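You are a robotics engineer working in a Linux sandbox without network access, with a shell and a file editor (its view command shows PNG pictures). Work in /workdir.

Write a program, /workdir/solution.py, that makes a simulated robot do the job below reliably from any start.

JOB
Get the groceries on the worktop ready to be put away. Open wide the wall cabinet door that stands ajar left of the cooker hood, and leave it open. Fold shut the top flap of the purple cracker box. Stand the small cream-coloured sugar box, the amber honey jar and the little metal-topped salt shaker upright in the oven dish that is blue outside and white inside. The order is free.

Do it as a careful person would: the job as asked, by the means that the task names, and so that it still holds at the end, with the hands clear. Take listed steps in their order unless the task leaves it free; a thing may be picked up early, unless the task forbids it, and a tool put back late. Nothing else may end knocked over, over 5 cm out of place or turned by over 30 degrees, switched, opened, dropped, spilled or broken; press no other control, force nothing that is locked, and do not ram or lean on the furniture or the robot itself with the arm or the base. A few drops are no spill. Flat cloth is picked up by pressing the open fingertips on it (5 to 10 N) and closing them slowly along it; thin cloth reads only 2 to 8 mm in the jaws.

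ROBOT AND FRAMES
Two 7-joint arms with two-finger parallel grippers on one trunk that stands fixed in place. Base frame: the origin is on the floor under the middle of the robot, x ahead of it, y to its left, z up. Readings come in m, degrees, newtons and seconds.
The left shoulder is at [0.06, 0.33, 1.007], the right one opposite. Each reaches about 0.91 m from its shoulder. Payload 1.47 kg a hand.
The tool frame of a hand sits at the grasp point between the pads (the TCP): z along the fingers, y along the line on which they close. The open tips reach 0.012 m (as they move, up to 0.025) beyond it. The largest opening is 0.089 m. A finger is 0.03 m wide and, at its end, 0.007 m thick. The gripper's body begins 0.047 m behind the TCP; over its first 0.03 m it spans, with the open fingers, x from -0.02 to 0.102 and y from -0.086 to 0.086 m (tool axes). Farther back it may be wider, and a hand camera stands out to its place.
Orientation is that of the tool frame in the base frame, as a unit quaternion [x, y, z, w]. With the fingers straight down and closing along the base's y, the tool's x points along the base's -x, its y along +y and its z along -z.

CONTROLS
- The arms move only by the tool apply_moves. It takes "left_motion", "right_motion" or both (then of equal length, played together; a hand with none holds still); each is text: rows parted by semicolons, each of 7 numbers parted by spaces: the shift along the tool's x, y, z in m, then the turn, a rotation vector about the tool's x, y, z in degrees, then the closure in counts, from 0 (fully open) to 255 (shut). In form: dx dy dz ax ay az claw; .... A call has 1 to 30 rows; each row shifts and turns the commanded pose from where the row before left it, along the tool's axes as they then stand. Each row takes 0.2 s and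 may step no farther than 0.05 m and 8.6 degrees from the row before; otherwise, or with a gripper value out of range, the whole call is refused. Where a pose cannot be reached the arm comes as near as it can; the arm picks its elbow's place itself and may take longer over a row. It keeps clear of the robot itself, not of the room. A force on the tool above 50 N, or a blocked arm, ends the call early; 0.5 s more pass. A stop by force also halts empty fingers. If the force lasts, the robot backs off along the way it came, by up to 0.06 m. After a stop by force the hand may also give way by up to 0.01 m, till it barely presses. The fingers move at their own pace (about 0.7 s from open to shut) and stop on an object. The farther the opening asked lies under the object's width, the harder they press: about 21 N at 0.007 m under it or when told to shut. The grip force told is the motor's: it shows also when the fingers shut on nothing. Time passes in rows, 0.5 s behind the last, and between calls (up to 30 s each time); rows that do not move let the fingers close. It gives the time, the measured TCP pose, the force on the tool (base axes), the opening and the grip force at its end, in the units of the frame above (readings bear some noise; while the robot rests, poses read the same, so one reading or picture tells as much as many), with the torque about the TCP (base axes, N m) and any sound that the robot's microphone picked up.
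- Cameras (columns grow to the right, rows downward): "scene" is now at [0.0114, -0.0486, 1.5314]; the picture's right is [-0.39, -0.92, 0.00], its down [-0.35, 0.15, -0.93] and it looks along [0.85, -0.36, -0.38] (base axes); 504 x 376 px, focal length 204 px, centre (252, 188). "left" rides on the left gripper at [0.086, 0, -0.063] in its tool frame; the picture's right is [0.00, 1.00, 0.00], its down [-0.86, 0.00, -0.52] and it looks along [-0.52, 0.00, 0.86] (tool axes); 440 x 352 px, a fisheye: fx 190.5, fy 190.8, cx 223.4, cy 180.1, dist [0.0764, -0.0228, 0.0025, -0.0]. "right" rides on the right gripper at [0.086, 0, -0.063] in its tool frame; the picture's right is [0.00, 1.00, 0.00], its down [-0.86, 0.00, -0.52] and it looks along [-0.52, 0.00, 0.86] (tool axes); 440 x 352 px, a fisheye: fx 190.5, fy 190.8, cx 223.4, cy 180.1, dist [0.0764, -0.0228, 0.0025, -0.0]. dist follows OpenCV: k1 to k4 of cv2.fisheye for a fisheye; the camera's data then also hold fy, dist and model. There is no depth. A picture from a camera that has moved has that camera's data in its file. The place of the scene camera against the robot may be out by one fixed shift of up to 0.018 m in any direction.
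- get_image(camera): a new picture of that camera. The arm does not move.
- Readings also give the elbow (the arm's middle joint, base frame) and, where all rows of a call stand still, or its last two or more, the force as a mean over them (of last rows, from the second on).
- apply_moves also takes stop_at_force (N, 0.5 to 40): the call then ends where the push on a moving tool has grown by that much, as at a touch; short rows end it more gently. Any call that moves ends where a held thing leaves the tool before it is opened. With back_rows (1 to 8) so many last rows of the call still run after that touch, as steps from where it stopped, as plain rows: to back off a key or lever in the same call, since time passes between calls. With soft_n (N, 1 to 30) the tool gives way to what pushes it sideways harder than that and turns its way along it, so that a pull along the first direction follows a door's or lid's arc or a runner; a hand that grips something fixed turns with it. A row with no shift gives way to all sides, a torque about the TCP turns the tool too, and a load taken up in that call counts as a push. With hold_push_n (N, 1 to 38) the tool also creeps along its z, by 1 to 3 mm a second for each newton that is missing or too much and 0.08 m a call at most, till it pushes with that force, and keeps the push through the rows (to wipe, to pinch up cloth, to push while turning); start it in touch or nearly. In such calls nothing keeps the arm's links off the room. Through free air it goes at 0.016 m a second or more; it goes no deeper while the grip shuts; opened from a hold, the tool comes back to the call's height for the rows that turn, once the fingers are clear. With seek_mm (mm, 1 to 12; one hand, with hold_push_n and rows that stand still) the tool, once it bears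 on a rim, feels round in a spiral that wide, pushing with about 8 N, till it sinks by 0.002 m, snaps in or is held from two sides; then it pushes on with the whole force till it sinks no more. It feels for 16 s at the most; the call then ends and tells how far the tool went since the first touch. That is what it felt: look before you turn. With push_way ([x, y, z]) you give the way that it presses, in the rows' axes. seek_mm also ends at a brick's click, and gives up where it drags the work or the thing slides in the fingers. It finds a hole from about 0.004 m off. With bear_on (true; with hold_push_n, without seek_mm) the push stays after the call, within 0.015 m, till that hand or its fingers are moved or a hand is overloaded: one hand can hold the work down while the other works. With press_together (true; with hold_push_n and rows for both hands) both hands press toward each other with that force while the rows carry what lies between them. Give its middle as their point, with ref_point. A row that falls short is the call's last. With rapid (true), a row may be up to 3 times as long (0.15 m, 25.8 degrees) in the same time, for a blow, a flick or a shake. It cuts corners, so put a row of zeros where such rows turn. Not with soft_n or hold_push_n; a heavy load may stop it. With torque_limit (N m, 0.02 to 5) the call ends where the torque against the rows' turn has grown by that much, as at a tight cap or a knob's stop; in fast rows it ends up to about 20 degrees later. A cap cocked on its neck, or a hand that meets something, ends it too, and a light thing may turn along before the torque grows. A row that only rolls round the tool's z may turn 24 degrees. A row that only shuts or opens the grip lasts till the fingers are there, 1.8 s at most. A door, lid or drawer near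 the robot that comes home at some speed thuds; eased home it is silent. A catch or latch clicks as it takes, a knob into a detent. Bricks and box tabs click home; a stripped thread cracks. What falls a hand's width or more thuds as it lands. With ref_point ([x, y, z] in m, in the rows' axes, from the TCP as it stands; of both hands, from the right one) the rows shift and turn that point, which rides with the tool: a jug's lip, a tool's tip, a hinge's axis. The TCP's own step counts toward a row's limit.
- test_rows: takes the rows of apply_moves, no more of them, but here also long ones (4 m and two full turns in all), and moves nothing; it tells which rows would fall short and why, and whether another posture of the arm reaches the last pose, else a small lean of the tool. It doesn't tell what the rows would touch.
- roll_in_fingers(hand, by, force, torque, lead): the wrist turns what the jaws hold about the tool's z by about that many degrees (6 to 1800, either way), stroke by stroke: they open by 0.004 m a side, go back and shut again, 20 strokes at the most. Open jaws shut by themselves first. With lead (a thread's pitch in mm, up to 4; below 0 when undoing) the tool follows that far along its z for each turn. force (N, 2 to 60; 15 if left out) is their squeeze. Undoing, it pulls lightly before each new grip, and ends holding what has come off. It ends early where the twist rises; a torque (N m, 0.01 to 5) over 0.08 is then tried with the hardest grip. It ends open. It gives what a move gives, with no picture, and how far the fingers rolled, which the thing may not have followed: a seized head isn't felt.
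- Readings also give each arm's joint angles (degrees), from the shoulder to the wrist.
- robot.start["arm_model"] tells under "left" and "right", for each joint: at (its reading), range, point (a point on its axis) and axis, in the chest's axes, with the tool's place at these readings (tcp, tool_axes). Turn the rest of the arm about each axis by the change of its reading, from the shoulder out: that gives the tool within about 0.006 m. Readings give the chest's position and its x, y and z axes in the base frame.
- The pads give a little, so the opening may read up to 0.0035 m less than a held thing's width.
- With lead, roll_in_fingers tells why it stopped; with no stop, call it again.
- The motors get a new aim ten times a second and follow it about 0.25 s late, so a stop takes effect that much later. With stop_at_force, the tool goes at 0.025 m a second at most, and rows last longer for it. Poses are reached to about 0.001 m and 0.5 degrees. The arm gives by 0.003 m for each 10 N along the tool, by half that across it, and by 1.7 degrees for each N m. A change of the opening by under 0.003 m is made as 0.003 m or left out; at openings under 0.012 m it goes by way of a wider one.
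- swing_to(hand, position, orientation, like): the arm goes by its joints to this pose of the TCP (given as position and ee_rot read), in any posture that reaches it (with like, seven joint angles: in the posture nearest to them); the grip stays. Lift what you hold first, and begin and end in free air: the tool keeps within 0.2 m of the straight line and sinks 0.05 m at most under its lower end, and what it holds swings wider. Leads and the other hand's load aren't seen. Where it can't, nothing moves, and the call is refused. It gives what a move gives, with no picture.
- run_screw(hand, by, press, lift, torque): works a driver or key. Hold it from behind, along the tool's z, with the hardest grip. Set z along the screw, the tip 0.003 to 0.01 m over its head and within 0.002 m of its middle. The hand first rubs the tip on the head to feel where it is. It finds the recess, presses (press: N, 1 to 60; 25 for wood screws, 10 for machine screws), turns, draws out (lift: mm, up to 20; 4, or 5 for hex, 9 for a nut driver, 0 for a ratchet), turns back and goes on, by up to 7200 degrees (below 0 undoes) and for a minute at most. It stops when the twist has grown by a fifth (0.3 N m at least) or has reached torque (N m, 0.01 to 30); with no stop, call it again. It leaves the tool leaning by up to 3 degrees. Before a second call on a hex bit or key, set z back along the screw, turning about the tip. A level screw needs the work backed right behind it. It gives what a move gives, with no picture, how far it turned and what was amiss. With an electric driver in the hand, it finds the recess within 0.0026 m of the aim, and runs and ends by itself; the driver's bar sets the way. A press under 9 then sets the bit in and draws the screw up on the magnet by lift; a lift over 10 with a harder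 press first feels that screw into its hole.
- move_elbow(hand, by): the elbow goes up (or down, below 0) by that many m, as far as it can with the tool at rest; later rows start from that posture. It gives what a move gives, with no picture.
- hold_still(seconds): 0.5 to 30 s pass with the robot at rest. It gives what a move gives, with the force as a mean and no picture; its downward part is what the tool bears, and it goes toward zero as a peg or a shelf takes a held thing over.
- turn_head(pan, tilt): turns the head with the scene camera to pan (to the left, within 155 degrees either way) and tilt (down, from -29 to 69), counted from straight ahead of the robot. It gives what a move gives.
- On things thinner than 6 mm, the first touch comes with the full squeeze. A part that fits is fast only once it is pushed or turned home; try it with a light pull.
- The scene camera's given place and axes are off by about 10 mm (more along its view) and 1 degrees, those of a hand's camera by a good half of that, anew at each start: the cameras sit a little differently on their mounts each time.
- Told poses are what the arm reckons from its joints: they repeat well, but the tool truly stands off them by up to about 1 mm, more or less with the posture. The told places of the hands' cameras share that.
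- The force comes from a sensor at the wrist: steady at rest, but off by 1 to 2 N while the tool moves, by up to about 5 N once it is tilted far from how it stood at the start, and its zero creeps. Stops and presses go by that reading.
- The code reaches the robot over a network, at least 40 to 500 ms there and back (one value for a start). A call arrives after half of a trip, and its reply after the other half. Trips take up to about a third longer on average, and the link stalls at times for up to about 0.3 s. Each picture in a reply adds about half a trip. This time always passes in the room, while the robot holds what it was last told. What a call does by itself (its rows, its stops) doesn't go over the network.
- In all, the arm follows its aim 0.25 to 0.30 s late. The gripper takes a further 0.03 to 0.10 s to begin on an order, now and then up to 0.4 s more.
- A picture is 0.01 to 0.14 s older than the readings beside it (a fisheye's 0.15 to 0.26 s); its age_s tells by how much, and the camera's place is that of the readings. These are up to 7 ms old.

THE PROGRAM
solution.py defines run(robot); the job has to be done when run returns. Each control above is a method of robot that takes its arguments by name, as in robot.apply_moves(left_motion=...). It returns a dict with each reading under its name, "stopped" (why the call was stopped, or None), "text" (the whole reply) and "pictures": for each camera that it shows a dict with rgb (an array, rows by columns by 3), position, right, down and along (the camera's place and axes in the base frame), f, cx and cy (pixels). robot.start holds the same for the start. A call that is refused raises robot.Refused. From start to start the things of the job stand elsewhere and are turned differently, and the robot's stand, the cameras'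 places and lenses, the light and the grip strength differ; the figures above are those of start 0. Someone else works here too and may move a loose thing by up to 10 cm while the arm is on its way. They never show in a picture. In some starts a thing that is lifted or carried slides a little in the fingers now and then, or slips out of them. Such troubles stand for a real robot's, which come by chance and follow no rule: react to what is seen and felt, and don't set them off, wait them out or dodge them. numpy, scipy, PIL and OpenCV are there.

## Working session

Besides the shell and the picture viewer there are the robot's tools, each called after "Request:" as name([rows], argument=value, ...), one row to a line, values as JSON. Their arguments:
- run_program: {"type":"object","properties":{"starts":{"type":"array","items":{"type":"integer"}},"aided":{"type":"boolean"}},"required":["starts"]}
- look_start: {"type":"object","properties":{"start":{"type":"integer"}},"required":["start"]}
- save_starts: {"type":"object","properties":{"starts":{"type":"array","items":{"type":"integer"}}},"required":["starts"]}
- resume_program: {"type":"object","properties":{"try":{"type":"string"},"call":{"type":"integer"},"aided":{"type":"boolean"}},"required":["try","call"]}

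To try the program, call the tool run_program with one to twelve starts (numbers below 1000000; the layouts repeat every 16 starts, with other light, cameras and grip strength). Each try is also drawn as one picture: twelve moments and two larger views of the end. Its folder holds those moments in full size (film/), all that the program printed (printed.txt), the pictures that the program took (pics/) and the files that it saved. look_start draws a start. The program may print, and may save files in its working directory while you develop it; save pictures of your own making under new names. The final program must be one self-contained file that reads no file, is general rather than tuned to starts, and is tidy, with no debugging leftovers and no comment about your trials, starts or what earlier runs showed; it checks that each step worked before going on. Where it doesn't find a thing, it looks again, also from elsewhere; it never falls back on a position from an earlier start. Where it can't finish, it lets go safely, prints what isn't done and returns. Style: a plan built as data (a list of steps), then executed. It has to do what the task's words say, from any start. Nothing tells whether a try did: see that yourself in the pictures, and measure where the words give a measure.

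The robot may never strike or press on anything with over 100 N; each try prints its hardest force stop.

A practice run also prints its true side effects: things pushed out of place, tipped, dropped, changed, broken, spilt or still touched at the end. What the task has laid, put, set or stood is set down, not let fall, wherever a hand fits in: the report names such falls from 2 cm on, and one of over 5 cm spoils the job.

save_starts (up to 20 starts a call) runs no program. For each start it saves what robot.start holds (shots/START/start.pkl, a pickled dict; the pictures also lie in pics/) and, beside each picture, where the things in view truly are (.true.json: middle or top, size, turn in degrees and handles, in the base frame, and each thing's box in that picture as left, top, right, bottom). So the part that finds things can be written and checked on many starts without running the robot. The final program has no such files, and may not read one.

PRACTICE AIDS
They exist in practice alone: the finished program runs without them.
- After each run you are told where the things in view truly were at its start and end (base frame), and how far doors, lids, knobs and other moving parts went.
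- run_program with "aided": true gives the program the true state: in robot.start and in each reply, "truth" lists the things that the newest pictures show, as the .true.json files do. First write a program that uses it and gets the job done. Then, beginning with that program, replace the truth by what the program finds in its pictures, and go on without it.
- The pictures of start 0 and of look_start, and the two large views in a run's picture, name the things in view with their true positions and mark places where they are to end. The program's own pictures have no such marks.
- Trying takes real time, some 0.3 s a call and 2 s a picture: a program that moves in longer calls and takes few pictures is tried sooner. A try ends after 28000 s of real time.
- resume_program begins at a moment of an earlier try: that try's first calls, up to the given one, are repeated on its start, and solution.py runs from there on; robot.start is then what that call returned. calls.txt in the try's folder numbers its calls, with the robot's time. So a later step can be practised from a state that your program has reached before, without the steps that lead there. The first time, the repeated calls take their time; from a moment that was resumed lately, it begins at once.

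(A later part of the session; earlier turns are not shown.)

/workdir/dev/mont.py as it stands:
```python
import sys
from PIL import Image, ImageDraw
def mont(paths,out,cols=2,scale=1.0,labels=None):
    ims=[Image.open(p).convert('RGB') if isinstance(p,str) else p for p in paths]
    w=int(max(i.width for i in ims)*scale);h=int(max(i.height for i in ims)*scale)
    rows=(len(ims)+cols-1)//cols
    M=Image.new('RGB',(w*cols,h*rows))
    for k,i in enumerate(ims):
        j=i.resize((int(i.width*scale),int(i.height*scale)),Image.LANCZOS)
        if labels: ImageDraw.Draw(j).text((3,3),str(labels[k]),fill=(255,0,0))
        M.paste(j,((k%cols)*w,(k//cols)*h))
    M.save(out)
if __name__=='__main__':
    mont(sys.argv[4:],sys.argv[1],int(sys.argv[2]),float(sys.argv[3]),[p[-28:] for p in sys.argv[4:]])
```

View /workdir/dev/m1.png

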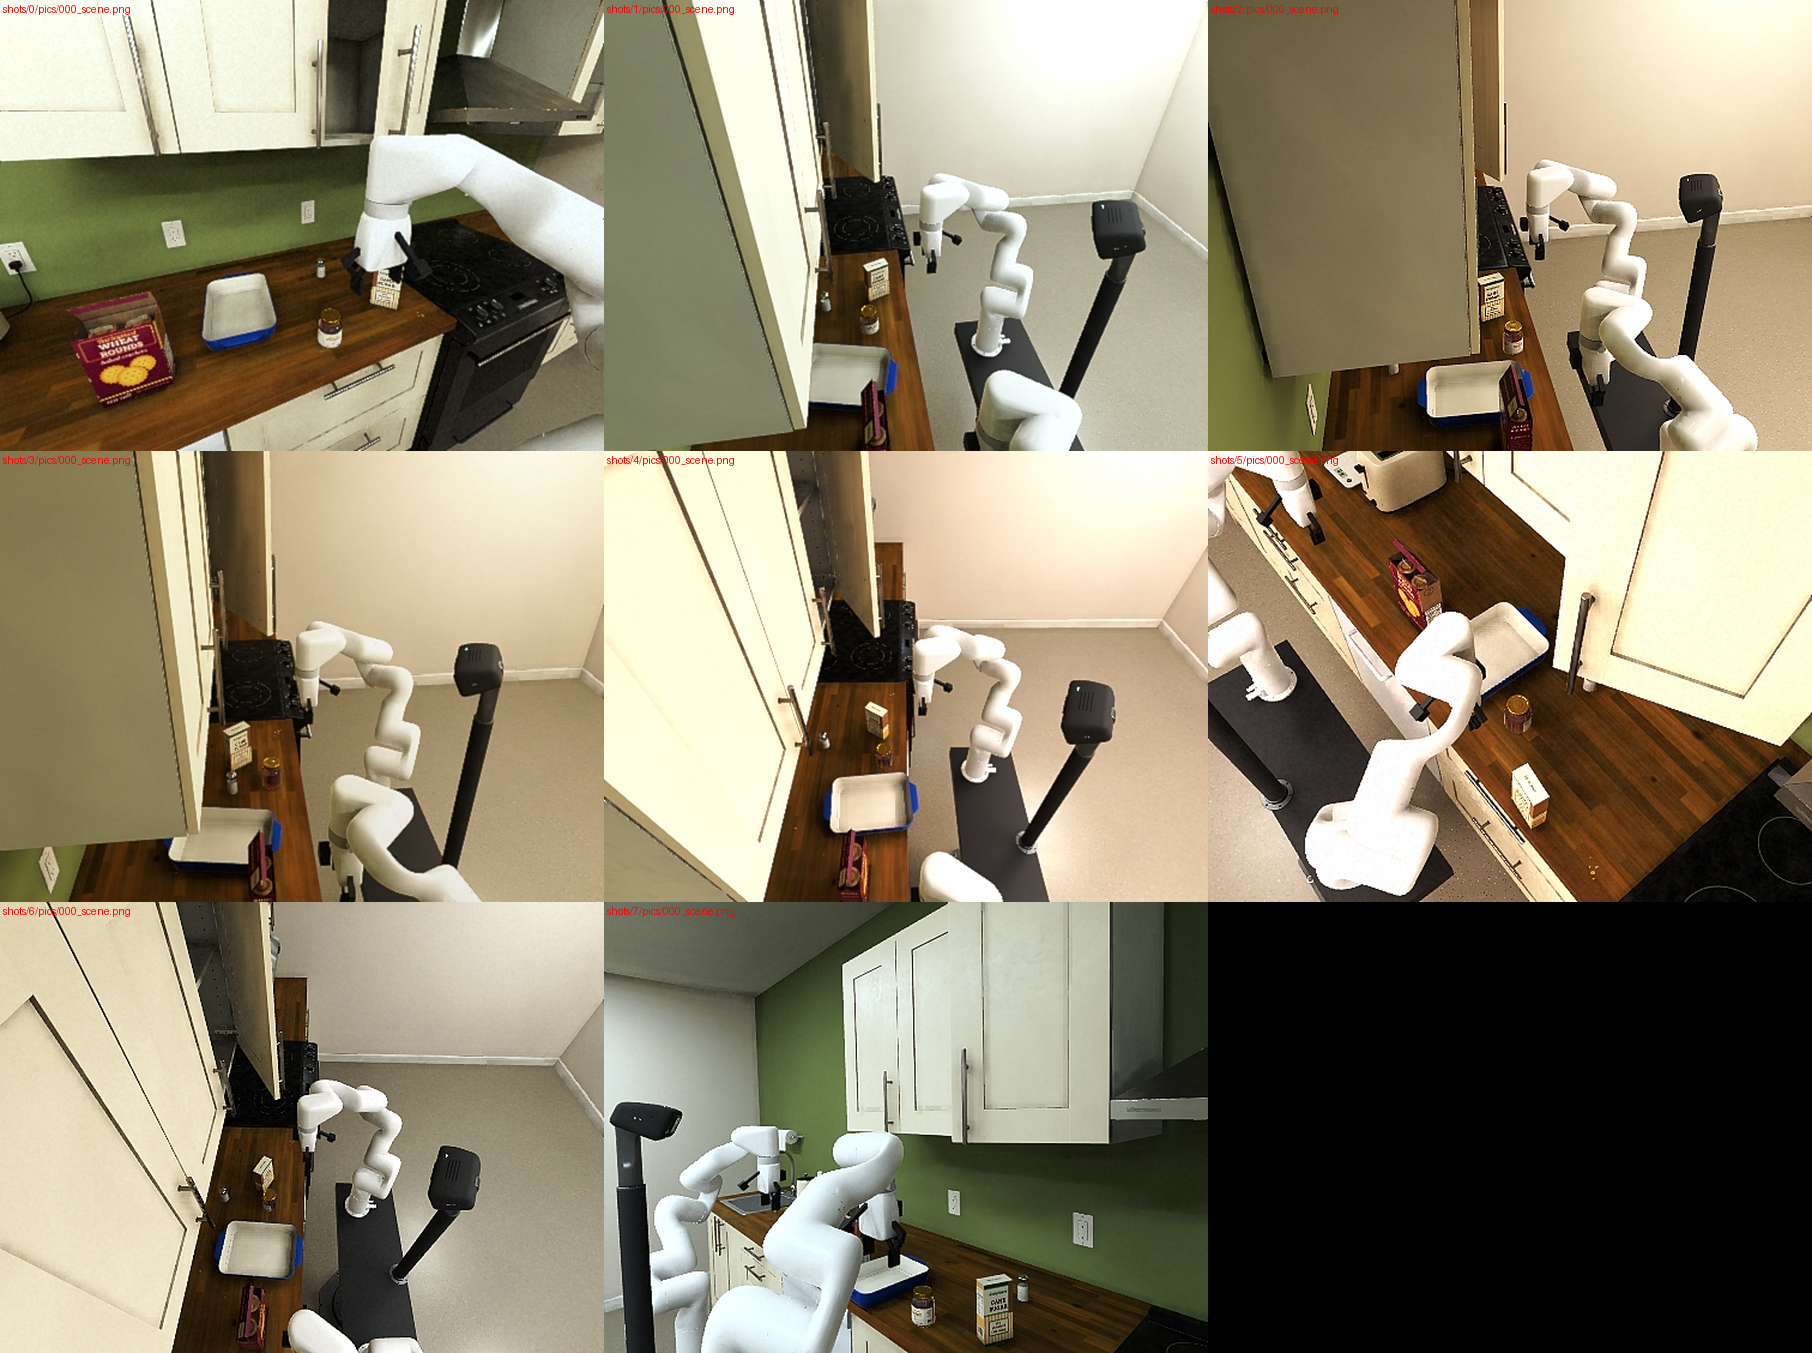

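View /workdir/dev/m2.png

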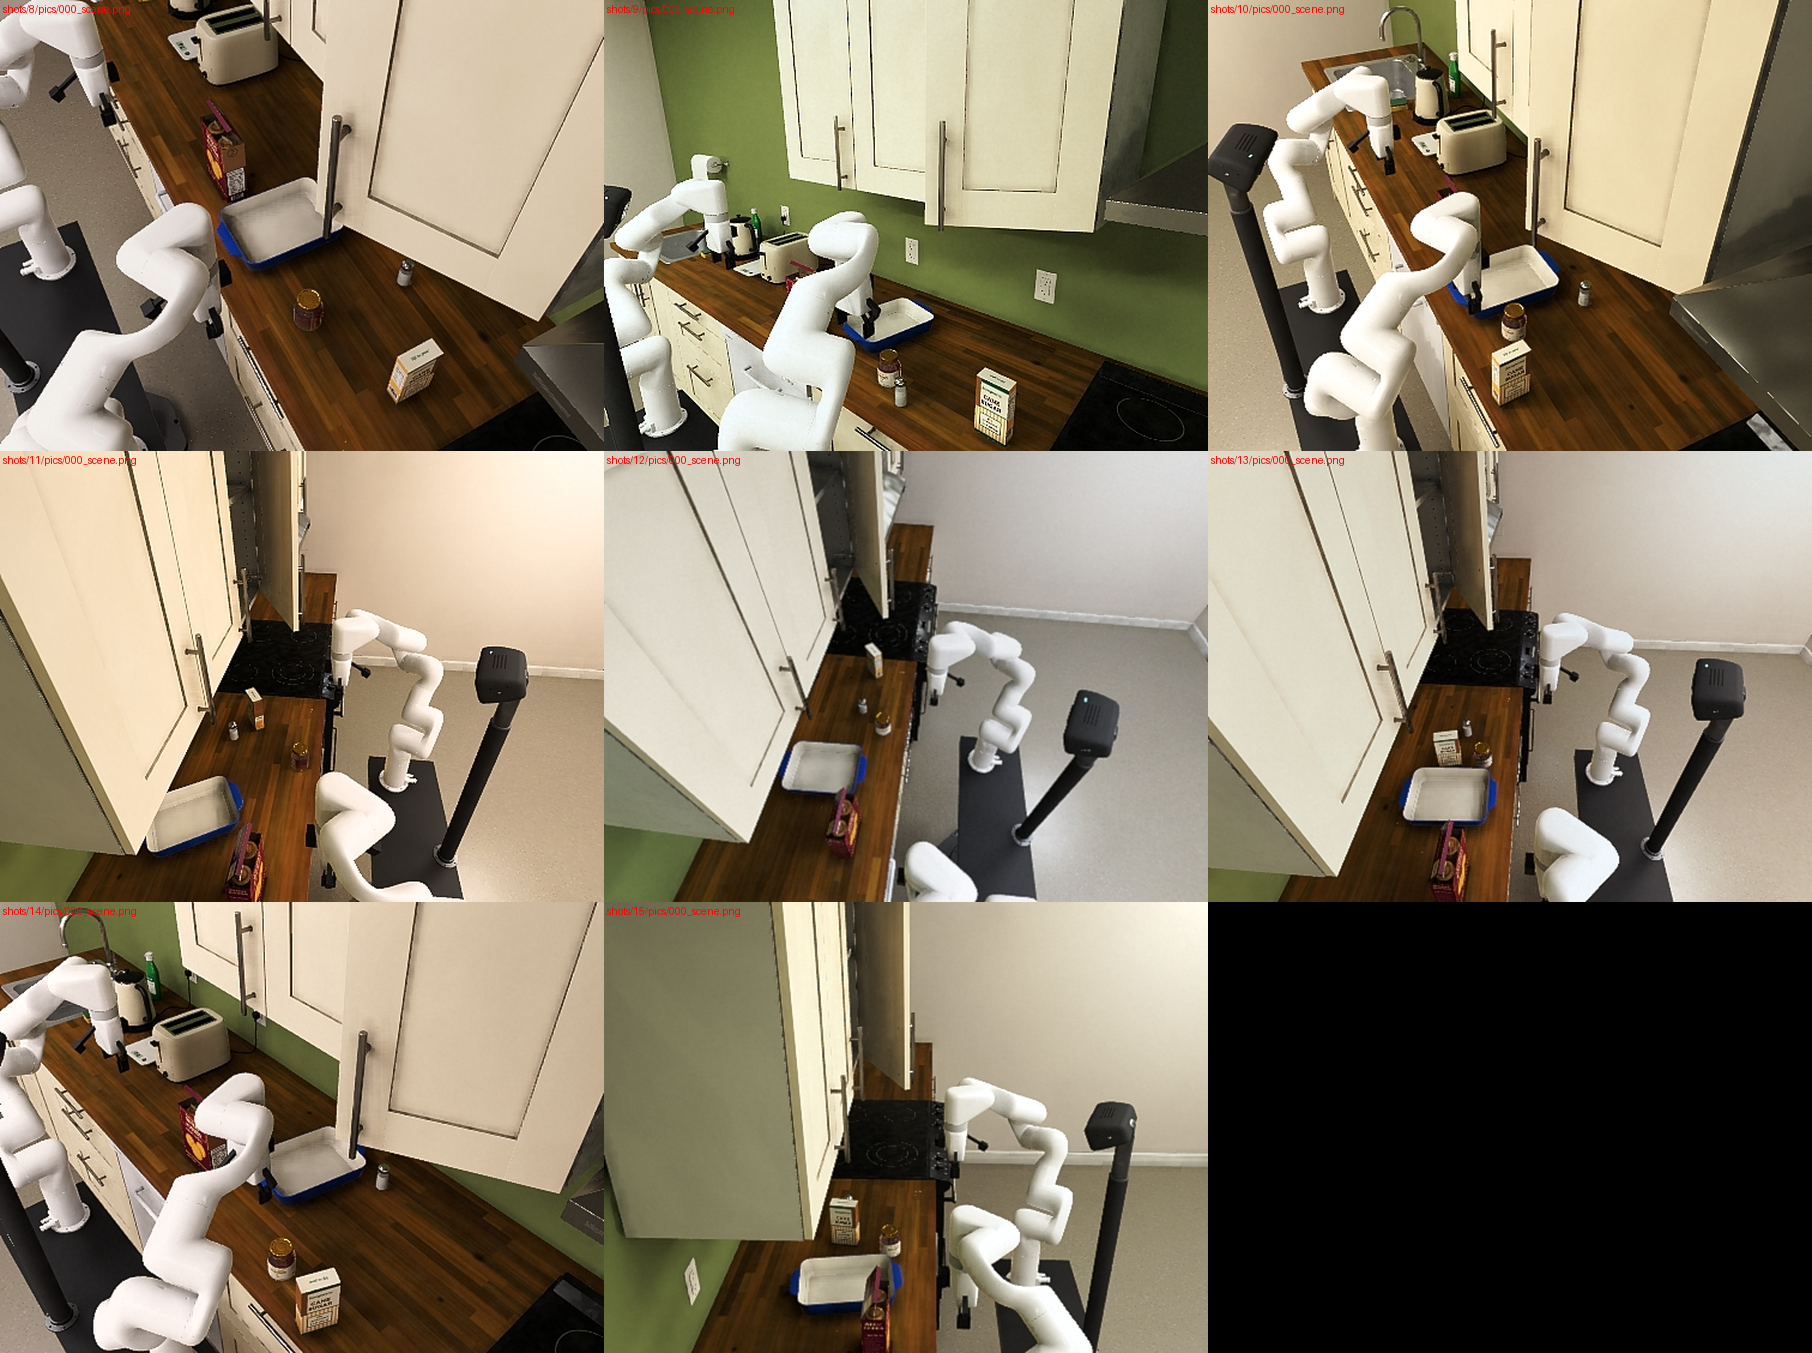

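```bash
cd /workdir; cat > dev/tab.py <<'E'
import pickle,json,glob,sys
import numpy as np
np.set_printoptions(precision=3,suppress=True)
T={}
starts=sorted(int(p.split('/')[1]) for p in glob.glob('shots/*'))
for s in starts:
    st=pickle.load(open(f'shots/{s}/start.pkl','rb'))
    p=st['pictures']['scene']
    print(s,p['position'],p['along'],p['f'],p['rgb'].shape,st.get('head pan, tilt'),[ (st['pictures'][h]['f'],st['pictures'][h]['cx'],st['pictures'][h]['rgb'].shape) for h in('left','right')], st['chest position'])
    d={}
    for c in('scene','left','right'):
        for t in json.load(open(f'shots/{s}/pics/000_{c}.true.json'))['things']:
            d[t['name']]=t
    T[s]=d
names=sorted({n for d in T.values() for n in d})
for n in names:
    print(n)
    for s in starts:
        if n in T[s]: print('  ',s,{k:v for k,v in T[s][n].items() if k not in('name','box','moves','shut_open','tilt')})
E
python3 dev/tab.py
```

```text
0 [ 0.011 -0.049  1.531] [ 0.85  -0.364 -0.38 ] 204.5 (376, 504, 3) [-23.2, 22.3] [(190.5, 223.4, (352, 440, 3)), (190.5, 223.4, (352, 440, 3))] [-0.0, -0.0001, 1.0069]
1 [0.564 0.682 2.082] [-0.109 -0.819 -0.563] 324.3 (376, 504, 3) None [(190.5, 223.4, (352, 440, 3)), (190.5, 223.4, (352, 440, 3))] [0.0002, 0.0, 1.007]
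2 [0.721 1.428 2.332] [-0.137 -0.863 -0.486] 513.8 (376, 504, 3) None [(190.5, 223.4, (352, 440, 3)), (190.5, 223.4, (352, 440, 3))] [0.0001, -0.0, 1.0071]
3 [0.494 1.052 2.164] [-0.083 -0.862 -0.499] 419.7 (376, 504, 3) None [(190.5, 223.4, (352, 440, 3)), (190.5, 223.4, (352, 440, 3))] [0.0001, -0.0001, 1.0069]
4 [0.396 0.543 2.233] [-0.001 -0.72  -0.695] 292.9 (376, 504, 3) None [(190.5, 223.4, (352, 440, 3)), (190.5, 223.4, (352, 440, 3))] [-0.0, 0.0, 1.0071]
5 [ 0.035 -0.872  2.31 ] [ 0.324  0.406 -0.854] 492.8 (376, 504, 3) None [(190.5, 223.4, (352, 440, 3)), (190.5, 223.4, (352, 440, 3))] [-0.0001, -0.0001, 1.0071]
6 [0.324 0.442 2.309] [ 0.006 -0.635 -0.772] 274.8 (376, 504, 3) None [(190.5, 223.4, (352, 440, 3)), (190.5, 223.4, (352, 440, 3))] [-0.0001, 0.0003, 1.007]
7 [-0.169 -1.023  1.56 ] [ 0.653  0.755 -0.055] 312.4 (376, 504, 3) None [(190.5, 223.4, (352, 440, 3)), (190.5, 223.4, (352, 440, 3))] [0.0001, 0.0, 1.0068]
8 [ 0.186 -0.905  2.22 ] [ 0.302  0.546 -0.781] 491.3 (376, 504, 3) None [(190.5, 223.4, (352, 440, 3)), (190.5, 223.4, (352, 440, 3))] [0.0, -0.0001, 1.0071]
9 [-0.279 -0.99   1.755] [ 0.724  0.625 -0.293] 338.4 (376, 504, 3) None [(190.5, 223.4, (352, 440, 3)), (190.5, 223.4, (352, 440, 3))] [-0.0001, -0.0, 1.007]
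10 [-0.07  -1.337  2.277] [ 0.335  0.717 -0.612] 516.5 (376, 504, 3) None [(190.5, 223.4, (352, 440, 3)), (190.5, 223.4, (352, 440, 3))] [-0.0, 0.0001, 1.0068]
11 [0.34  0.762 2.087] [ 0.091 -0.806 -0.584] 314.2 (376, 504, 3) None [(190.5, 223.4, (352, 440, 3)), (190.5, 223.4, (352, 440, 3))] [0.0001, 0.0, 1.0071]
12 [0.344 0.49  2.276] [ 0.083 -0.677 -0.731] 281.5 (376, 504, 3) None [(190.5, 223.4, (352, 440, 3)), (190.5, 223.4, (352, 440, 3))] [0.0, -0.0001, 1.007]
13 [0.387 0.637 2.132] [ 0.062 -0.77  -0.635] 296.6 (376, 504, 3) None [(190.5, 223.4, (352, 440, 3)), (190.5, 223.4, (352, 440, 3))] [-0.0001, 0.0, 1.0069]
14 [-0.154 -1.044  2.11 ] [ 0.509  0.58  -0.636] 464.3 (376, 504, 3) None [(190.5, 223.4, (352, 440, 3)), (190.5, 223.4, (352, 440, 3))] [-0.0001, 0.0, 1.0071]
15 [0.414 1.437 2.298] [ 0.031 -0.884 -0.466] 516.5 (376, 504, 3) None [(190.5, 223.4, (352, 440, 3)), (190.5, 223.4, (352, 440, 3))] [-0.0002, -0.0002, 1.0069]
cracker box
   0 {'centre': [0.55, 0.19, 1.02], 'size': [0.15, 0.064, 0.211], 'yaw': -90.0, 'foot_top_z': [0.915, 1.126]}
   1 {'centre': [0.55, 0.14, 1.02], 'size': [0.15, 0.064, 0.211], 'yaw': -90.0, 'foot_top_z': [0.915, 1.126]}
   2 {'centre': [0.5, 0.24, 1.02], 'size': [0.15, 0.064, 0.211], 'yaw': -90.0, 'foot_top_z': [0.915, 1.126]}
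   3 {'centre': [0.5, 0.19, 1.02], 'size': [0.15, 0.064, 0.211], 'yaw': -90.0, 'foot_top_z': [0.915, 1.126]}
   4 {'centre': [0.55, 0.19, 1.02], 'size': [0.15, 0.064, 0.211], 'yaw': -90.0, 'foot_top_z': [0.915, 1.126]}
   5 {'centre': [0.5, 0.14, 1.02], 'size': [0.15, 0.064, 0.211], 'yaw': -90.0, 'foot_top_z': [0.915, 1.126]}
   6 {'centre': [0.5, 0.24, 1.02], 'size': [0.15, 0.064, 0.211], 'yaw': -90.0, 'foot_top_z': [0.915, 1.126]}
   7 {'centre': [0.65, 0.29, 1.02], 'size': [0.15, 0.064, 0.211], 'yaw': -90.0, 'foot_top_z': [0.915, 1.126]}
   8 {'centre': [0.6, 0.24, 1.02], 'size': [0.15, 0.064, 0.211], 'yaw': -90.0, 'foot_top_z': [0.915, 1.126]}
   9 {'centre': [0.55, 0.19, 1.02], 'size': [0.15, 0.064, 0.211], 'yaw': -90.0, 'foot_top_z': [0.915, 1.126]}
   10 {'centre': [0.5, 0.19, 1.02], 'size': [0.15, 0.064, 0.211], 'yaw': -90.0, 'foot_top_z': [0.915, 1.126]}
   11 {'centre': [0.55, 0.29, 1.02], 'size': [0.15, 0.064, 0.211], 'yaw': -90.0, 'foot_top_z': [0.915, 1.126]}
   12 {'centre': [0.6, 0.14, 1.02], 'size': [0.15, 0.064, 0.211], 'yaw': -90.0, 'foot_top_z': [0.915, 1.126]}
   13 {'centre': [0.6, 0.24, 1.02], 'size': [0.15, 0.064, 0.211], 'yaw': -90.0, 'foot_top_z': [0.915, 1.126]}
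   14 {'centre': [0.45, 0.09, 1.02], 'size': [0.15, 0.064, 0.211], 'yaw': -90.0, 'foot_top_z': [0.915, 1.126]}
   15 {'centre': [0.55, 0.19, 1.02], 'size': [0.15, 0.064, 0.211], 'yaw': -90.0, 'foot_top_z': [0.915, 1.126]}
cracker box flap
   0 {'centre': [0.562, 0.19, 1.158], 'handles': [[0.549, 0.19, 1.183]], 'axis': [0.0, 1.0, 0.0], 'pivot': [0.582, 0.19, 1.127], 'now': 59.9}
   1 {'centre': [0.562, 0.14, 1.158], 'handles': [[0.549, 0.14, 1.183]], 'axis': [0.0, 1.0, 0.0], 'pivot': [0.582, 0.14, 1.127], 'now': 59.9}
   2 {'centre': [0.512, 0.24, 1.158], 'handles': [[0.499, 0.24, 1.183]], 'axis': [0.0, 1.0, 0.0], 'pivot': [0.532, 0.24, 1.127], 'now': 59.9}
   3 {'centre': [0.512, 0.19, 1.158], 'handles': [[0.499, 0.19, 1.183]], 'axis': [0.0, 1.0, 0.0], 'pivot': [0.532, 0.19, 1.127], 'now': 59.9}
   4 {'centre': [0.562, 0.19, 1.158], 'handles': [[0.549, 0.19, 1.183]], 'axis': [0.0, 1.0, 0.0], 'pivot': [0.582, 0.19, 1.127], 'now': 59.9}
   5 {'centre': [0.512, 0.14, 1.158], 'handles': [[0.499, 0.14, 1.183]], 'axis': [0.0, 1.0, 0.0], 'pivot': [0.532, 0.14, 1.127], 'now': 59.9}
   6 {'centre': [0.512, 0.24, 1.158], 'handles': [[0.499, 0.24, 1.183]], 'axis': [0.0, 1.0, 0.0], 'pivot': [0.532, 0.24, 1.127], 'now': 59.9}
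   7 {'centre': [0.662, 0.29, 1.158], 'handles': [[0.649, 0.29, 1.183]], 'axis': [0.0, 1.0, 0.0], 'pivot': [0.682, 0.29, 1.127], 'now': 59.9}
   8 {'centre': [0.612, 0.24, 1.158], 'handles': [[0.599, 0.24, 1.183]], 'axis': [0.0, 1.0, 0.0], 'pivot': [0.632, 0.24, 1.127], 'now': 59.9}
   9 {'centre': [0.562, 0.19, 1.158], 'handles': [[0.549, 0.19, 1.183]], 'axis': [0.0, 1.0, 0.0], 'pivot': [0.582, 0.19, 1.127], 'now': 59.9}
   10 {'centre': [0.512, 0.19, 1.158], 'handles': [[0.499, 0.19, 1.183]], 'axis': [0.0, 1.0, 0.0], 'pivot': [0.532, 0.19, 1.127], 'now': 59.9}
   11 {'centre': [0.562, 0.29, 1.158], 'handles': [[0.549, 0.29, 1.183]], 'axis': [0.0, 1.0, 0.0], 'pivot': [0.582, 0.29, 1.127], 'now': 59.9}
   12 {'centre': [0.612, 0.14, 1.158], 'handles': [[0.599, 0.14, 1.183]], 'axis': [0.0, 1.0, 0.0], 'pivot': [0.632, 0.14, 1.127], 'now': 59.9}
   13 {'centre': [0.612, 0.24, 1.158], 'handles': [[0.599, 0.24, 1.183]], 'axis': [0.0, 1.0, 0.0], 'pivot': [0.632, 0.24, 1.127], 'now': 59.9}
   14 {'centre': [0.462, 0.09, 1.158], 'handles': [[0.449, 0.09, 1.183]], 'axis': [0.0, 1.0, 0.0], 'pivot': [0.482, 0.09, 1.127], 'now': 59.9}
   15 {'centre': [0.562, 0.19, 1.158], 'handles': [[0.549, 0.19, 1.183]], 'axis': [0.0, 1.0, 0.0], 'pivot': [0.582, 0.19, 1.127], 'now': 59.9}
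cracker sleeve
   0 {'centre': [0.55, 0.156, 1.019], 'size': [0.053, 0.053, 0.201], 'yaw': -70.0, 'foot_top_z': [0.919, 1.12]}
   1 {'centre': [0.55, 0.106, 1.019], 'size': [0.053, 0.053, 0.201], 'yaw': -70.0, 'foot_top_z': [0.919, 1.12]}
   2 {'centre': [0.5, 0.206, 1.019], 'size': [0.053, 0.053, 0.201], 'yaw': -70.0, 'foot_top_z': [0.919, 1.12]}
   3 {'centre': [0.5, 0.156, 1.019], 'size': [0.053, 0.053, 0.201], 'yaw': -70.0, 'foot_top_z': [0.919, 1.12]}
   4 {'centre': [0.55, 0.156, 1.019], 'size': [0.053, 0.053, 0.201], 'yaw': -70.0, 'foot_top_z': [0.919, 1.12]}
   5 {'centre': [0.5, 0.106, 1.019], 'size': [0.053, 0.053, 0.201], 'yaw': -70.0, 'foot_top_z': [0.919, 1.12]}
   6 {'centre': [0.5, 0.206, 1.019], 'size': [0.053, 0.053, 0.201], 'yaw': -70.0, 'foot_top_z': [0.919, 1.12]}
   7 {'centre': [0.65, 0.256, 1.019], 'size': [0.053, 0.053, 0.201], 'yaw': -70.0, 'foot_top_z': [0.919, 1.12]}
   8 {'centre': [0.6, 0.206, 1.019], 'size': [0.053, 0.053, 0.201], 'yaw': -70.0, 'foot_top_z': [0.919, 1.12]}
   9 {'centre': [0.55, 0.156, 1.019], 'size': [0.053, 0.053, 0.201], 'yaw': -70.0, 'foot_top_z': [0.919, 1.12]}
   10 {'centre': [0.5, 0.156, 1.019], 'size': [0.053, 0.053, 0.201], 'yaw': -70.0, 'foot_top_z': [0.919, 1.12]}
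   11 {'centre': [0.55, 0.256, 1.019], 'size': [0.053, 0.053, 0.201], 'yaw': -70.0, 'foot_top_z': [0.919, 1.12]}
   12 {'centre': [0.6, 0.106, 1.019], 'size': [0.053, 0.053, 0.201], 'yaw': -70.0, 'foot_top_z': [0.919, 1.12]}
   13 {'centre': [0.6, 0.206, 1.019], 'size': [0.053, 0.053, 0.201], 'yaw': -70.0, 'foot_top_z': [0.919, 1.12]}
   14 {'centre': [0.45, 0.056, 1.019], 'size': [0.053, 0.053, 0.201], 'yaw': -70.0, 'foot_top_z': [0.919, 1.12]}
   15 {'centre': [0.55, 0.156, 1.019], 'size': [0.053, 0.053, 0.201], 'yaw': -70.0, 'foot_top_z': [0.919, 1.12]}
honey jar
   0 {'centre': [0.482, -0.318, 0.963], 'size': [0.07, 0.07, 0.096], 'yaw': -100.0, 'foot_top_z': [0.915, 1.011]}
   1 {'centre': [0.545, -0.332, 0.963], 'size': [0.07, 0.07, 0.096], 'yaw': -159.0, 'foot_top_z': [0.915, 1.011]}
   2 {'centre': [0.43, -0.202, 0.963], 'size': [0.07, 0.07, 0.096], 'yaw': -148.0, 'foot_top_z': [0.915, 1.011]}
   3 {'centre': [0.445, -0.35, 0.963], 'size': [0.07, 0.07, 0.096], 'yaw': 31.0, 'foot_top_z': [0.915, 1.011]}
   4 {'centre': [0.478, -0.273, 0.963], 'size': [0.07, 0.07, 0.096], 'yaw': 24.0, 'foot_top_z': [0.915, 1.011]}
   5 {'centre': [0.503, -0.305, 0.963], 'size': [0.07, 0.07, 0.096], 'yaw': 80.0, 'foot_top_z': [0.915, 1.011]}
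   6 {'centre': [0.486, -0.241, 0.963], 'size': [0.07, 0.07, 0.096], 'yaw': 95.0, 'foot_top_z': [0.915, 1.011]}
   7 {'centre': [0.579, -0.199, 0.963], 'size': [0.07, 0.07, 0.096], 'yaw': -88.0, 'foot_top_z': [0.915, 1.011]}
   8 {'centre': [0.589, -0.281, 0.963], 'size': [0.07, 0.07, 0.096], 'yaw': 160.0, 'foot_top_z': [0.915, 1.011]}
   9 {'centre': [0.52, -0.26, 0.963], 'size': [0.07, 0.07, 0.096], 'yaw': -90.0, 'foot_top_z': [0.915, 1.011]}
   10 {'centre': [0.507, -0.231, 0.963], 'size': [0.07, 0.07, 0.096], 'yaw': -67.0, 'foot_top_z': [0.915, 1.011]}
   11 {'centre': [0.463, -0.223, 0.963], 'size': [0.07, 0.07, 0.096], 'yaw': 51.0, 'foot_top_z': [0.915, 1.011]}
   12 {'centre': [0.546, -0.34, 0.963], 'size': [0.07, 0.07, 0.096], 'yaw': -153.0, 'foot_top_z': [0.915, 1.011]}
   13 {'centre': [0.574, -0.226, 0.963], 'size': [0.07, 0.07, 0.096], 'yaw': -166.0, 'foot_top_z': [0.915, 1.011]}
   14 {'centre': [0.375, -0.37, 0.963], 'size': [0.07, 0.07, 0.096], 'yaw': -57.0, 'foot_top_z': [0.915, 1.011]}
   15 {'centre': [0.543, -0.271, 0.963], 'size': [0.07, 0.07, 0.096], 'yaw': -150.0, 'foot_top_z': [0.915, 1.011]}
lid
   0 {'centre': [0.482, -0.318, 1.007], 'size': [0.06, 0.059, 0.014], 'yaw': -100.0, 'foot_top_z': [1.0, 1.014]}
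   1 {'centre': [0.545, -0.332, 1.007], 'size': [0.06, 0.059, 0.014], 'yaw': -159.0, 'foot_top_z': [1.0, 1.014]}
   2 {'centre': [0.43, -0.202, 1.007], 'size': [0.06, 0.059, 0.014], 'yaw': -148.0, 'foot_top_z': [1.0, 1.014]}
   3 {'centre': [0.445, -0.35, 1.007], 'size': [0.06, 0.059, 0.014], 'yaw': 31.0, 'foot_top_z': [1.0, 1.014]}
   4 {'centre': [0.478, -0.273, 1.007], 'size': [0.06, 0.059, 0.014], 'yaw': 24.0, 'foot_top_z': [1.0, 1.014]}
   5 {'centre': [0.503, -0.305, 1.007], 'size': [0.06, 0.059, 0.014], 'yaw': 80.0, 'foot_top_z': [1.0, 1.014]}
   6 {'centre': [0.486, -0.241, 1.007], 'size': [0.06, 0.059, 0.014], 'yaw': 95.0, 'foot_top_z': [1.0, 1.014]}
   7 {'centre': [0.579, -0.199, 1.007], 'size': [0.06, 0.059, 0.014], 'yaw': -88.0, 'foot_top_z': [1.0, 1.014]}
   8 {'centre': [0.589, -0.281, 1.007], 'size': [0.06, 0.059, 0.014], 'yaw': 160.0, 'foot_top_z': [1.0, 1.014]}
   9 {'centre': [0.52, -0.26, 1.007], 'size': [0.06, 0.059, 0.014], 'yaw': -90.0, 'foot_top_z': [1.0, 1.014]}
   10 {'centre': [0.507, -0.231, 1.007], 'size': [0.06, 0.059, 0.014], 'yaw': -67.0, 'foot_top_z': [1.0, 1.014]}
   11 {'centre': [0.463, -0.223, 1.007], 'size': [0.06, 0.059, 0.014], 'yaw': 51.0, 'foot_top_z': [1.0, 1.014]}
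   12 {'centre': [0.546, -0.34, 1.007], 'size': [0.06, 0.059, 0.014], 'yaw': -153.0, 'foot_top_z': [1.0, 1.014]}
   13 {'centre': [0.574, -0.226, 1.007], 'size': [0.06, 0.059, 0.014], 'yaw': -166.0, 'foot_top_z': [1.0, 1.014]}
   14 {'centre': [0.375, -0.37, 1.007], 'size': [0.06, 0.059, 0.014], 'yaw': -57.0, 'foot_top_z': [1.0, 1.014]}
   15 {'centre': [0.543, -0.271, 1.007], 'size': [0.06, 0.059, 0.014], 'yaw': -150.0, 'foot_top_z': [1.0, 1.014]}
middle wall cabinet right door
   0 {'centre': [0.578, -0.589, 1.846], 'handles': [[0.469, -0.482, 1.59]], 'axis': [0.0, 0.0, 1.0], 'pivot': [0.663, -0.756, 1.467], 'now': 29.0}
   1 {'centre': [0.578, -0.639, 1.846], 'handles': [[0.469, -0.532, 1.59]], 'axis': [0.0, 0.0, 1.0], 'pivot': [0.663, -0.806, 1.467], 'now': 29.0}
   2 {'centre': [0.528, -0.539, 1.846], 'handles': [[0.419, -0.432, 1.59]], 'axis': [0.0, 0.0, 1.0], 'pivot': [0.613, -0.706, 1.467], 'now': 29.0}
   3 {'centre': [0.528, -0.589, 1.846], 'handles': [[0.419, -0.482, 1.59]], 'axis': [0.0, 0.0, 1.0], 'pivot': [0.613, -0.756, 1.467], 'now': 29.0}
   4 {'centre': [0.578, -0.589, 1.846], 'handles': [[0.469, -0.482, 1.59]], 'axis': [0.0, 0.0, 1.0], 'pivot': [0.663, -0.756, 1.467], 'now': 29.0}
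   5 {'centre': [0.528, -0.639, 1.846], 'handles': [[0.419, -0.532, 1.59]], 'axis': [0.0, 0.0, 1.0], 'pivot': [0.613, -0.806, 1.467], 'now': 29.0}
   6 {'centre': [0.528, -0.539, 1.846], 'handles': [[0.419, -0.432, 1.59]], 'axis': [0.0, 0.0, 1.0], 'pivot': [0.613, -0.706, 1.467], 'now': 29.0}
   7 {'centre': [0.678, -0.489, 1.846], 'handles': [[0.569, -0.382, 1.59]], 'axis': [0.0, 0.0, 1.0], 'pivot': [0.763, -0.656, 1.467], 'now': 29.0}
   8 {'centre': [0.628, -0.539, 1.846], 'handles': [[0.519, -0.432, 1.59]], 'axis': [0.0, 0.0, 1.0], 'pivot': [0.713, -0.706, 1.467], 'now': 29.0}
   9 {'centre': [0.578, -0.589, 1.846], 'handles': [[0.469, -0.482, 1.59]], 'axis': [0.0, 0.0, 1.0], 'pivot': [0.663, -0.756, 1.467], 'now': 29.0}
   10 {'centre': [0.528, -0.589, 1.846], 'handles': [[0.419, -0.482, 1.59]], 'axis': [0.0, 0.0, 1.0], 'pivot': [0.613, -0.756, 1.467], 'now': 29.0}
   11 {'centre': [0.578, -0.489, 1.846], 'handles': [[0.469, -0.382, 1.59]], 'axis': [0.0, 0.0, 1.0], 'pivot': [0.663, -0.656, 1.467], 'now': 29.0}
   12 {'centre': [0.628, -0.639, 1.846], 'handles': [[0.519, -0.532, 1.59]], 'axis': [0.0, 0.0, 1.0], 'pivot': [0.713, -0.806, 1.467], 'now': 29.0}
   13 {'centre': [0.628, -0.539, 1.846], 'handles': [[0.519, -0.432, 1.59]], 'axis': [0.0, 0.0, 1.0], 'pivot': [0.713, -0.706, 1.467], 'now': 29.0}
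   14 {'centre': [0.478, -0.689, 1.846], 'handles': [[0.369, -0.582, 1.59]], 'axis': [0.0, 0.0, 1.0], 'pivot': [0.563, -0.856, 1.467], 'now': 29.0}
   15 {'centre': [0.578, -0.589, 1.846], 'handles': [[0.469, -0.482, 1.59]], 'axis': [0.0, 0.0, 1.0], 'pivot': [0.663, -0.756, 1.467], 'now': 29.0}
oven dish
   0 {'centre': [0.699, -0.085, 0.945], 'size': [0.35, 0.22, 0.06], 'yaw': -6.0, 'foot_top_z': [0.915, 0.975], 'handles': [[0.533, -0.066, 0.971], [0.865, -0.104, 0.971]]}
   1 {'centre': [0.642, -0.11, 0.945], 'size': [0.35, 0.22, 0.06], 'yaw': 168.0, 'foot_top_z': [0.915, 0.975], 'handles': [[0.805, -0.145, 0.971], [0.479, -0.075, 0.971]]}
   2 {'centre': [0.584, 0.02, 0.945], 'size': [0.35, 0.22, 0.06], 'yaw': 178.0, 'foot_top_z': [0.915, 0.975], 'handles': [[0.751, 0.013, 0.971], [0.417, 0.027, 0.971]]}
   3 {'centre': [0.607, -0.075, 0.945], 'size': [0.35, 0.22, 0.06], 'yaw': -9.0, 'foot_top_z': [0.915, 0.975], 'handles': [[0.442, -0.05, 0.971], [0.772, -0.1, 0.971]]}
   4 {'centre': [0.518, -0.07, 0.945], 'size': [0.35, 0.22, 0.06], 'yaw': 5.0, 'foot_top_z': [0.915, 0.975], 'handles': [[0.352, -0.085, 0.971], [0.684, -0.055, 0.971]]}
   5 {'centre': [0.56, -0.1, 0.945], 'size': [0.35, 0.22, 0.06], 'yaw': 0.0, 'foot_top_z': [0.915, 0.975], 'handles': [[0.393, -0.1, 0.971], [0.727, -0.1, 0.971]]}
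   6 {'centre': [0.511, -0.021, 0.945], 'size': [0.35, 0.22, 0.06], 'yaw': -3.0, 'foot_top_z': [0.915, 0.975], 'handles': [[0.344, -0.013, 0.971], [0.678, -0.029, 0.971]]}
   7 {'centre': [0.623, 0.062, 0.945], 'size': [0.35, 0.22, 0.06], 'yaw': -2.0, 'foot_top_z': [0.915, 0.975], 'handles': [[0.456, 0.068, 0.971], [0.79, 0.056, 0.971]]}
   8 {'centre': [0.66, 0.0, 0.945], 'size': [0.35, 0.22, 0.06], 'yaw': 0.0, 'foot_top_z': [0.915, 0.975], 'handles': [[0.493, 0.0, 0.971], [0.827, 0.0, 0.971]]}
   9 {'centre': [0.733, -0.064, 0.945], 'size': [0.35, 0.22, 0.06], 'yaw': -14.0, 'foot_top_z': [0.915, 0.975], 'handles': [[0.571, -0.024, 0.971], [0.895, -0.104, 0.971]]}
   10 {'centre': [0.56, -0.05, 0.945], 'size': [0.35, 0.22, 0.06], 'yaw': 0.0, 'foot_top_z': [0.915, 0.975], 'handles': [[0.393, -0.05, 0.971], [0.727, -0.05, 0.971]]}
   11 {'centre': [0.805, 0.069, 0.945], 'size': [0.35, 0.22, 0.06], 'yaw': -149.0, 'foot_top_z': [0.915, 0.975], 'handles': [[0.949, 0.154, 0.971], [0.661, -0.016, 0.971]]}
   12 {'centre': [0.754, -0.096, 0.945], 'size': [0.35, 0.22, 0.06], 'yaw': -178.0, 'foot_top_z': [0.915, 0.975], 'handles': [[0.921, -0.089, 0.971], [0.587, -0.103, 0.971]]}
   13 {'centre': [0.673, -0.042, 0.945], 'size': [0.35, 0.22, 0.06], 'yaw': -177.0, 'foot_top_z': [0.915, 0.975], 'handles': [[0.84, -0.032, 0.971], [0.506, -0.052, 0.971]]}
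   14 {'centre': [0.665, -0.145, 0.945], 'size': [0.35, 0.22, 0.06], 'yaw': 169.0, 'foot_top_z': [0.915, 0.975], 'handles': [[0.829, -0.177, 0.971], [0.501, -0.113, 0.971]]}
   15 {'centre': [0.668, -0.065, 0.945], 'size': [0.35, 0.22, 0.06], 'yaw': -172.0, 'foot_top_z': [0.915, 0.975], 'handles': [[0.833, -0.042, 0.971], [0.503, -0.088, 0.971]]}
salt shaker
   0 {'centre': [0.799, -0.45, 0.959], 'size': [0.042, 0.042, 0.088], 'yaw': 148.0, 'foot_top_z': [0.915, 1.003]}
   1 {'centre': [0.712, -0.455, 0.959], 'size': [0.042, 0.042, 0.088], 'yaw': -179.0, 'foot_top_z': [0.915, 1.003]}
   2 {'centre': [0.834, -0.159, 0.959], 'size': [0.042, 0.042, 0.088], 'yaw': -134.0, 'foot_top_z': [0.915, 1.003]}
   3 {'centre': [0.585, -0.321, 0.959], 'size': [0.042, 0.042, 0.088], 'yaw': -151.0, 'foot_top_z': [0.915, 1.003]}
   4 {'centre': [0.743, -0.357, 0.959], 'size': [0.042, 0.042, 0.088], 'yaw': -47.0, 'foot_top_z': [0.915, 1.003]}
   5 {'centre': [0.726, -0.34, 0.959], 'size': [0.042, 0.042, 0.088], 'yaw': 114.0, 'foot_top_z': [0.915, 1.003]}
   6 {'centre': [0.7, -0.265, 0.959], 'size': [0.042, 0.042, 0.088], 'yaw': -112.0, 'foot_top_z': [0.915, 1.003]}
   7 {'centre': [0.909, -0.336, 0.959], 'size': [0.042, 0.042, 0.088], 'yaw': 166.0, 'foot_top_z': [0.915, 1.003]}
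   8 {'centre': [0.868, -0.296, 0.959], 'size': [0.042, 0.042, 0.088], 'yaw': 76.0, 'foot_top_z': [0.915, 1.003]}
   9 {'centre': [0.47, -0.35, 0.959], 'size': [0.042, 0.042, 0.088], 'yaw': 112.0, 'foot_top_z': [0.915, 1.003]}
   10 {'centre': [0.757, -0.209, 0.959], 'size': [0.042, 0.042, 0.088], 'yaw': 161.0, 'foot_top_z': [0.915, 1.003]}
   11 {'centre': [0.766, -0.341, 0.959], 'size': [0.042, 0.042, 0.088], 'yaw': 64.0, 'foot_top_z': [0.915, 1.003]}
   12 {'centre': [0.66, -0.433, 0.959], 'size': [0.042, 0.042, 0.088], 'yaw': 141.0, 'foot_top_z': [0.915, 1.003]}
   13 {'centre': [0.664, -0.374, 0.959], 'size': [0.042, 0.042, 0.088], 'yaw': -108.0, 'foot_top_z': [0.915, 1.003]}
   14 {'centre': [0.794, -0.329, 0.959], 'size': [0.042, 0.042, 0.088], 'yaw': -46.0, 'foot_top_z': [0.915, 1.003]}
   15 {'centre': [0.715, -0.49, 0.959], 'size': [0.042, 0.042, 0.088], 'yaw': 125.0, 'foot_top_z': [0.915, 1.003]}
sugar box
   0 {'centre': [0.544, -0.578, 1.0], 'size': [0.09, 0.039, 0.171], 'yaw': 44.0, 'foot_top_z': [0.915, 1.086]}
   1 {'centre': [0.503, -0.502, 1.0], 'size': [0.09, 0.039, 0.171], 'yaw': 23.0, 'foot_top_z': [0.915, 1.086]}
   2 {'centre': [0.48, -0.387, 1.0], 'size': [0.09, 0.039, 0.171], 'yaw': 17.0, 'foot_top_z': [0.915, 1.086]}
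   3 {'centre': [0.562, -0.462, 1.0], 'size': [0.09, 0.039, 0.171], 'yaw': -145.0, 'foot_top_z': [0.915, 1.086]}
   4 {'centre': [0.512, -0.422, 1.0], 'size': [0.09, 0.039, 0.171], 'yaw': 147.0, 'foot_top_z': [0.915, 1.086]}
   5 {'centre': [0.373, -0.508, 1.0], 'size': [0.09, 0.039, 0.171], 'yaw': -97.0, 'foot_top_z': [0.915, 1.086]}
   6 {'centre': [0.52, -0.344, 1.0], 'size': [0.09, 0.039, 0.171], 'yaw': 63.0, 'foot_top_z': [0.915, 1.086]}
   7 {'centre': [0.661, -0.401, 1.0], 'size': [0.09, 0.039, 0.171], 'yaw': -22.0, 'foot_top_z': [0.915, 1.086]}
   8 {'centre': [0.704, -0.548, 1.0], 'size': [0.09, 0.039, 0.171], 'yaw': 1.0, 'foot_top_z': [0.915, 1.086]}
   9 {'centre': [0.537, -0.611, 1.0], 'size': [0.09, 0.039, 0.171], 'yaw': 89.0, 'foot_top_z': [0.915, 1.086]}
   10 {'centre': [0.403, -0.421, 1.0], 'size': [0.09, 0.039, 0.171], 'yaw': 5.0, 'foot_top_z': [0.915, 1.086]}
   11 {'centre': [0.688, -0.438, 1.0], 'size': [0.09, 0.039, 0.171], 'yaw': 124.0, 'foot_top_z': [0.915, 1.086]}
   12 {'centre': [0.648, -0.689, 1.0], 'size': [0.09, 0.039, 0.171], 'yaw': -48.0, 'foot_top_z': [0.915, 1.086]}
   13 {'centre': [0.708, -0.216, 1.0], 'size': [0.09, 0.039, 0.171], 'yaw': -167.0, 'foot_top_z': [0.915, 1.086]}
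   14 {'centre': [0.343, -0.539, 1.0], 'size': [0.09, 0.039, 0.171], 'yaw': 158.0, 'foot_top_z': [0.915, 1.086]}
   15 {'centre': [0.704, -0.321, 1.0], 'size': [0.09, 0.039, 0.171], 'yaw': 173.0, 'foot_top_z': [0.915, 1.086]}
sugar box flap
   0 {'centre': [0.547, -0.581, 1.085], 'handles': [[0.558, -0.592, 1.087]], 'axis': [-0.72, -0.7, 0.0], 'pivot': [0.53, -0.564, 1.087], 'now': -0.0}
   1 {'centre': [0.505, -0.506, 1.085], 'handles': [[0.511, -0.521, 1.087]], 'axis': [-0.92, -0.38, 0.0], 'pivot': [0.496, -0.484, 1.087], 'now': -0.0}
   2 {'centre': [0.481, -0.391, 1.085], 'handles': [[0.486, -0.406, 1.087]], 'axis': [-0.96, -0.29, 0.0], 'pivot': [0.474, -0.368, 1.087], 'now': -0.0}
   3 {'centre': [0.56, -0.459, 1.085], 'handles': [[0.55, -0.446, 1.087]], 'axis': [0.82, 0.58, 0.0], 'pivot': [0.573, -0.478, 1.087], 'now': -0.0}
   4 {'centre': [0.514, -0.419, 1.085], 'handles': [[0.523, -0.405, 1.087]], 'axis': [0.83, -0.55, 0.0], 'pivot': [0.501, -0.438, 1.087], 'now': -0.0}
   5 {'centre': [0.369, -0.507, 1.085], 'handles': [[0.353, -0.505, 1.087]], 'axis': [0.13, 0.99, 0.0], 'pivot': [0.392, -0.511, 1.087], 'now': -0.0}
   6 {'centre': [0.523, -0.346, 1.085], 'handles': [[0.538, -0.353, 1.087]], 'axis': [-0.45, -0.89, 0.0], 'pivot': [0.503, -0.335, 1.087], 'now': -0.0}
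   7 {'centre': [0.66, -0.405, 1.085], 'handles': [[0.653, -0.42, 1.087]], 'axis': [-0.92, 0.38, 0.0], 'pivot': [0.668, -0.383, 1.087], 'now': -0.0}
   9 {'centre': [0.541, -0.611, 1.085], 'handles': [[0.557, -0.612, 1.087]], 'axis': [-0.03, -1.0, 0.0], 'pivot': [0.518, -0.61, 1.087], 'now': -0.0}
   10 {'centre': [0.403, -0.425, 1.085], 'handles': [[0.405, -0.441, 1.087]], 'axis': [-1.0, -0.09, 0.0], 'pivot': [0.401, -0.402, 1.087], 'now': -0.0}
   11 {'centre': [0.691, -0.436, 1.085], 'handles': [[0.705, -0.427, 1.087]], 'axis': [0.56, -0.83, 0.0], 'pivot': [0.672, -0.449, 1.087], 'now': -0.0}
   13 {'centre': [0.707, -0.212, 1.085], 'handles': [[0.704, -0.196, 1.087]], 'axis': [0.98, 0.22, 0.0], 'pivot': [0.712, -0.235, 1.087], 'now': -0.0}
   14 {'centre': [0.344, -0.535, 1.085], 'handles': [[0.351, -0.52, 1.087]], 'axis': [0.93, -0.38, 0.0], 'pivot': [0.336, -0.557, 1.087], 'now': -0.0}
   15 {'centre': [0.704, -0.317, 1.085], 'handles': [[0.707, -0.301, 1.087]], 'axis': [0.99, -0.13, 0.0], 'pivot': [0.702, -0.34, 1.087], 'now': -0.0}
```

```bash
cd /workdir; python3 dev/mont.py dev/m1.png 4 1.0 shots/{0,1,2,3,4,5,6,7,8,9,10,11,12,13,14,15}/pics/000_right.png
```

```text
(no output)
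```

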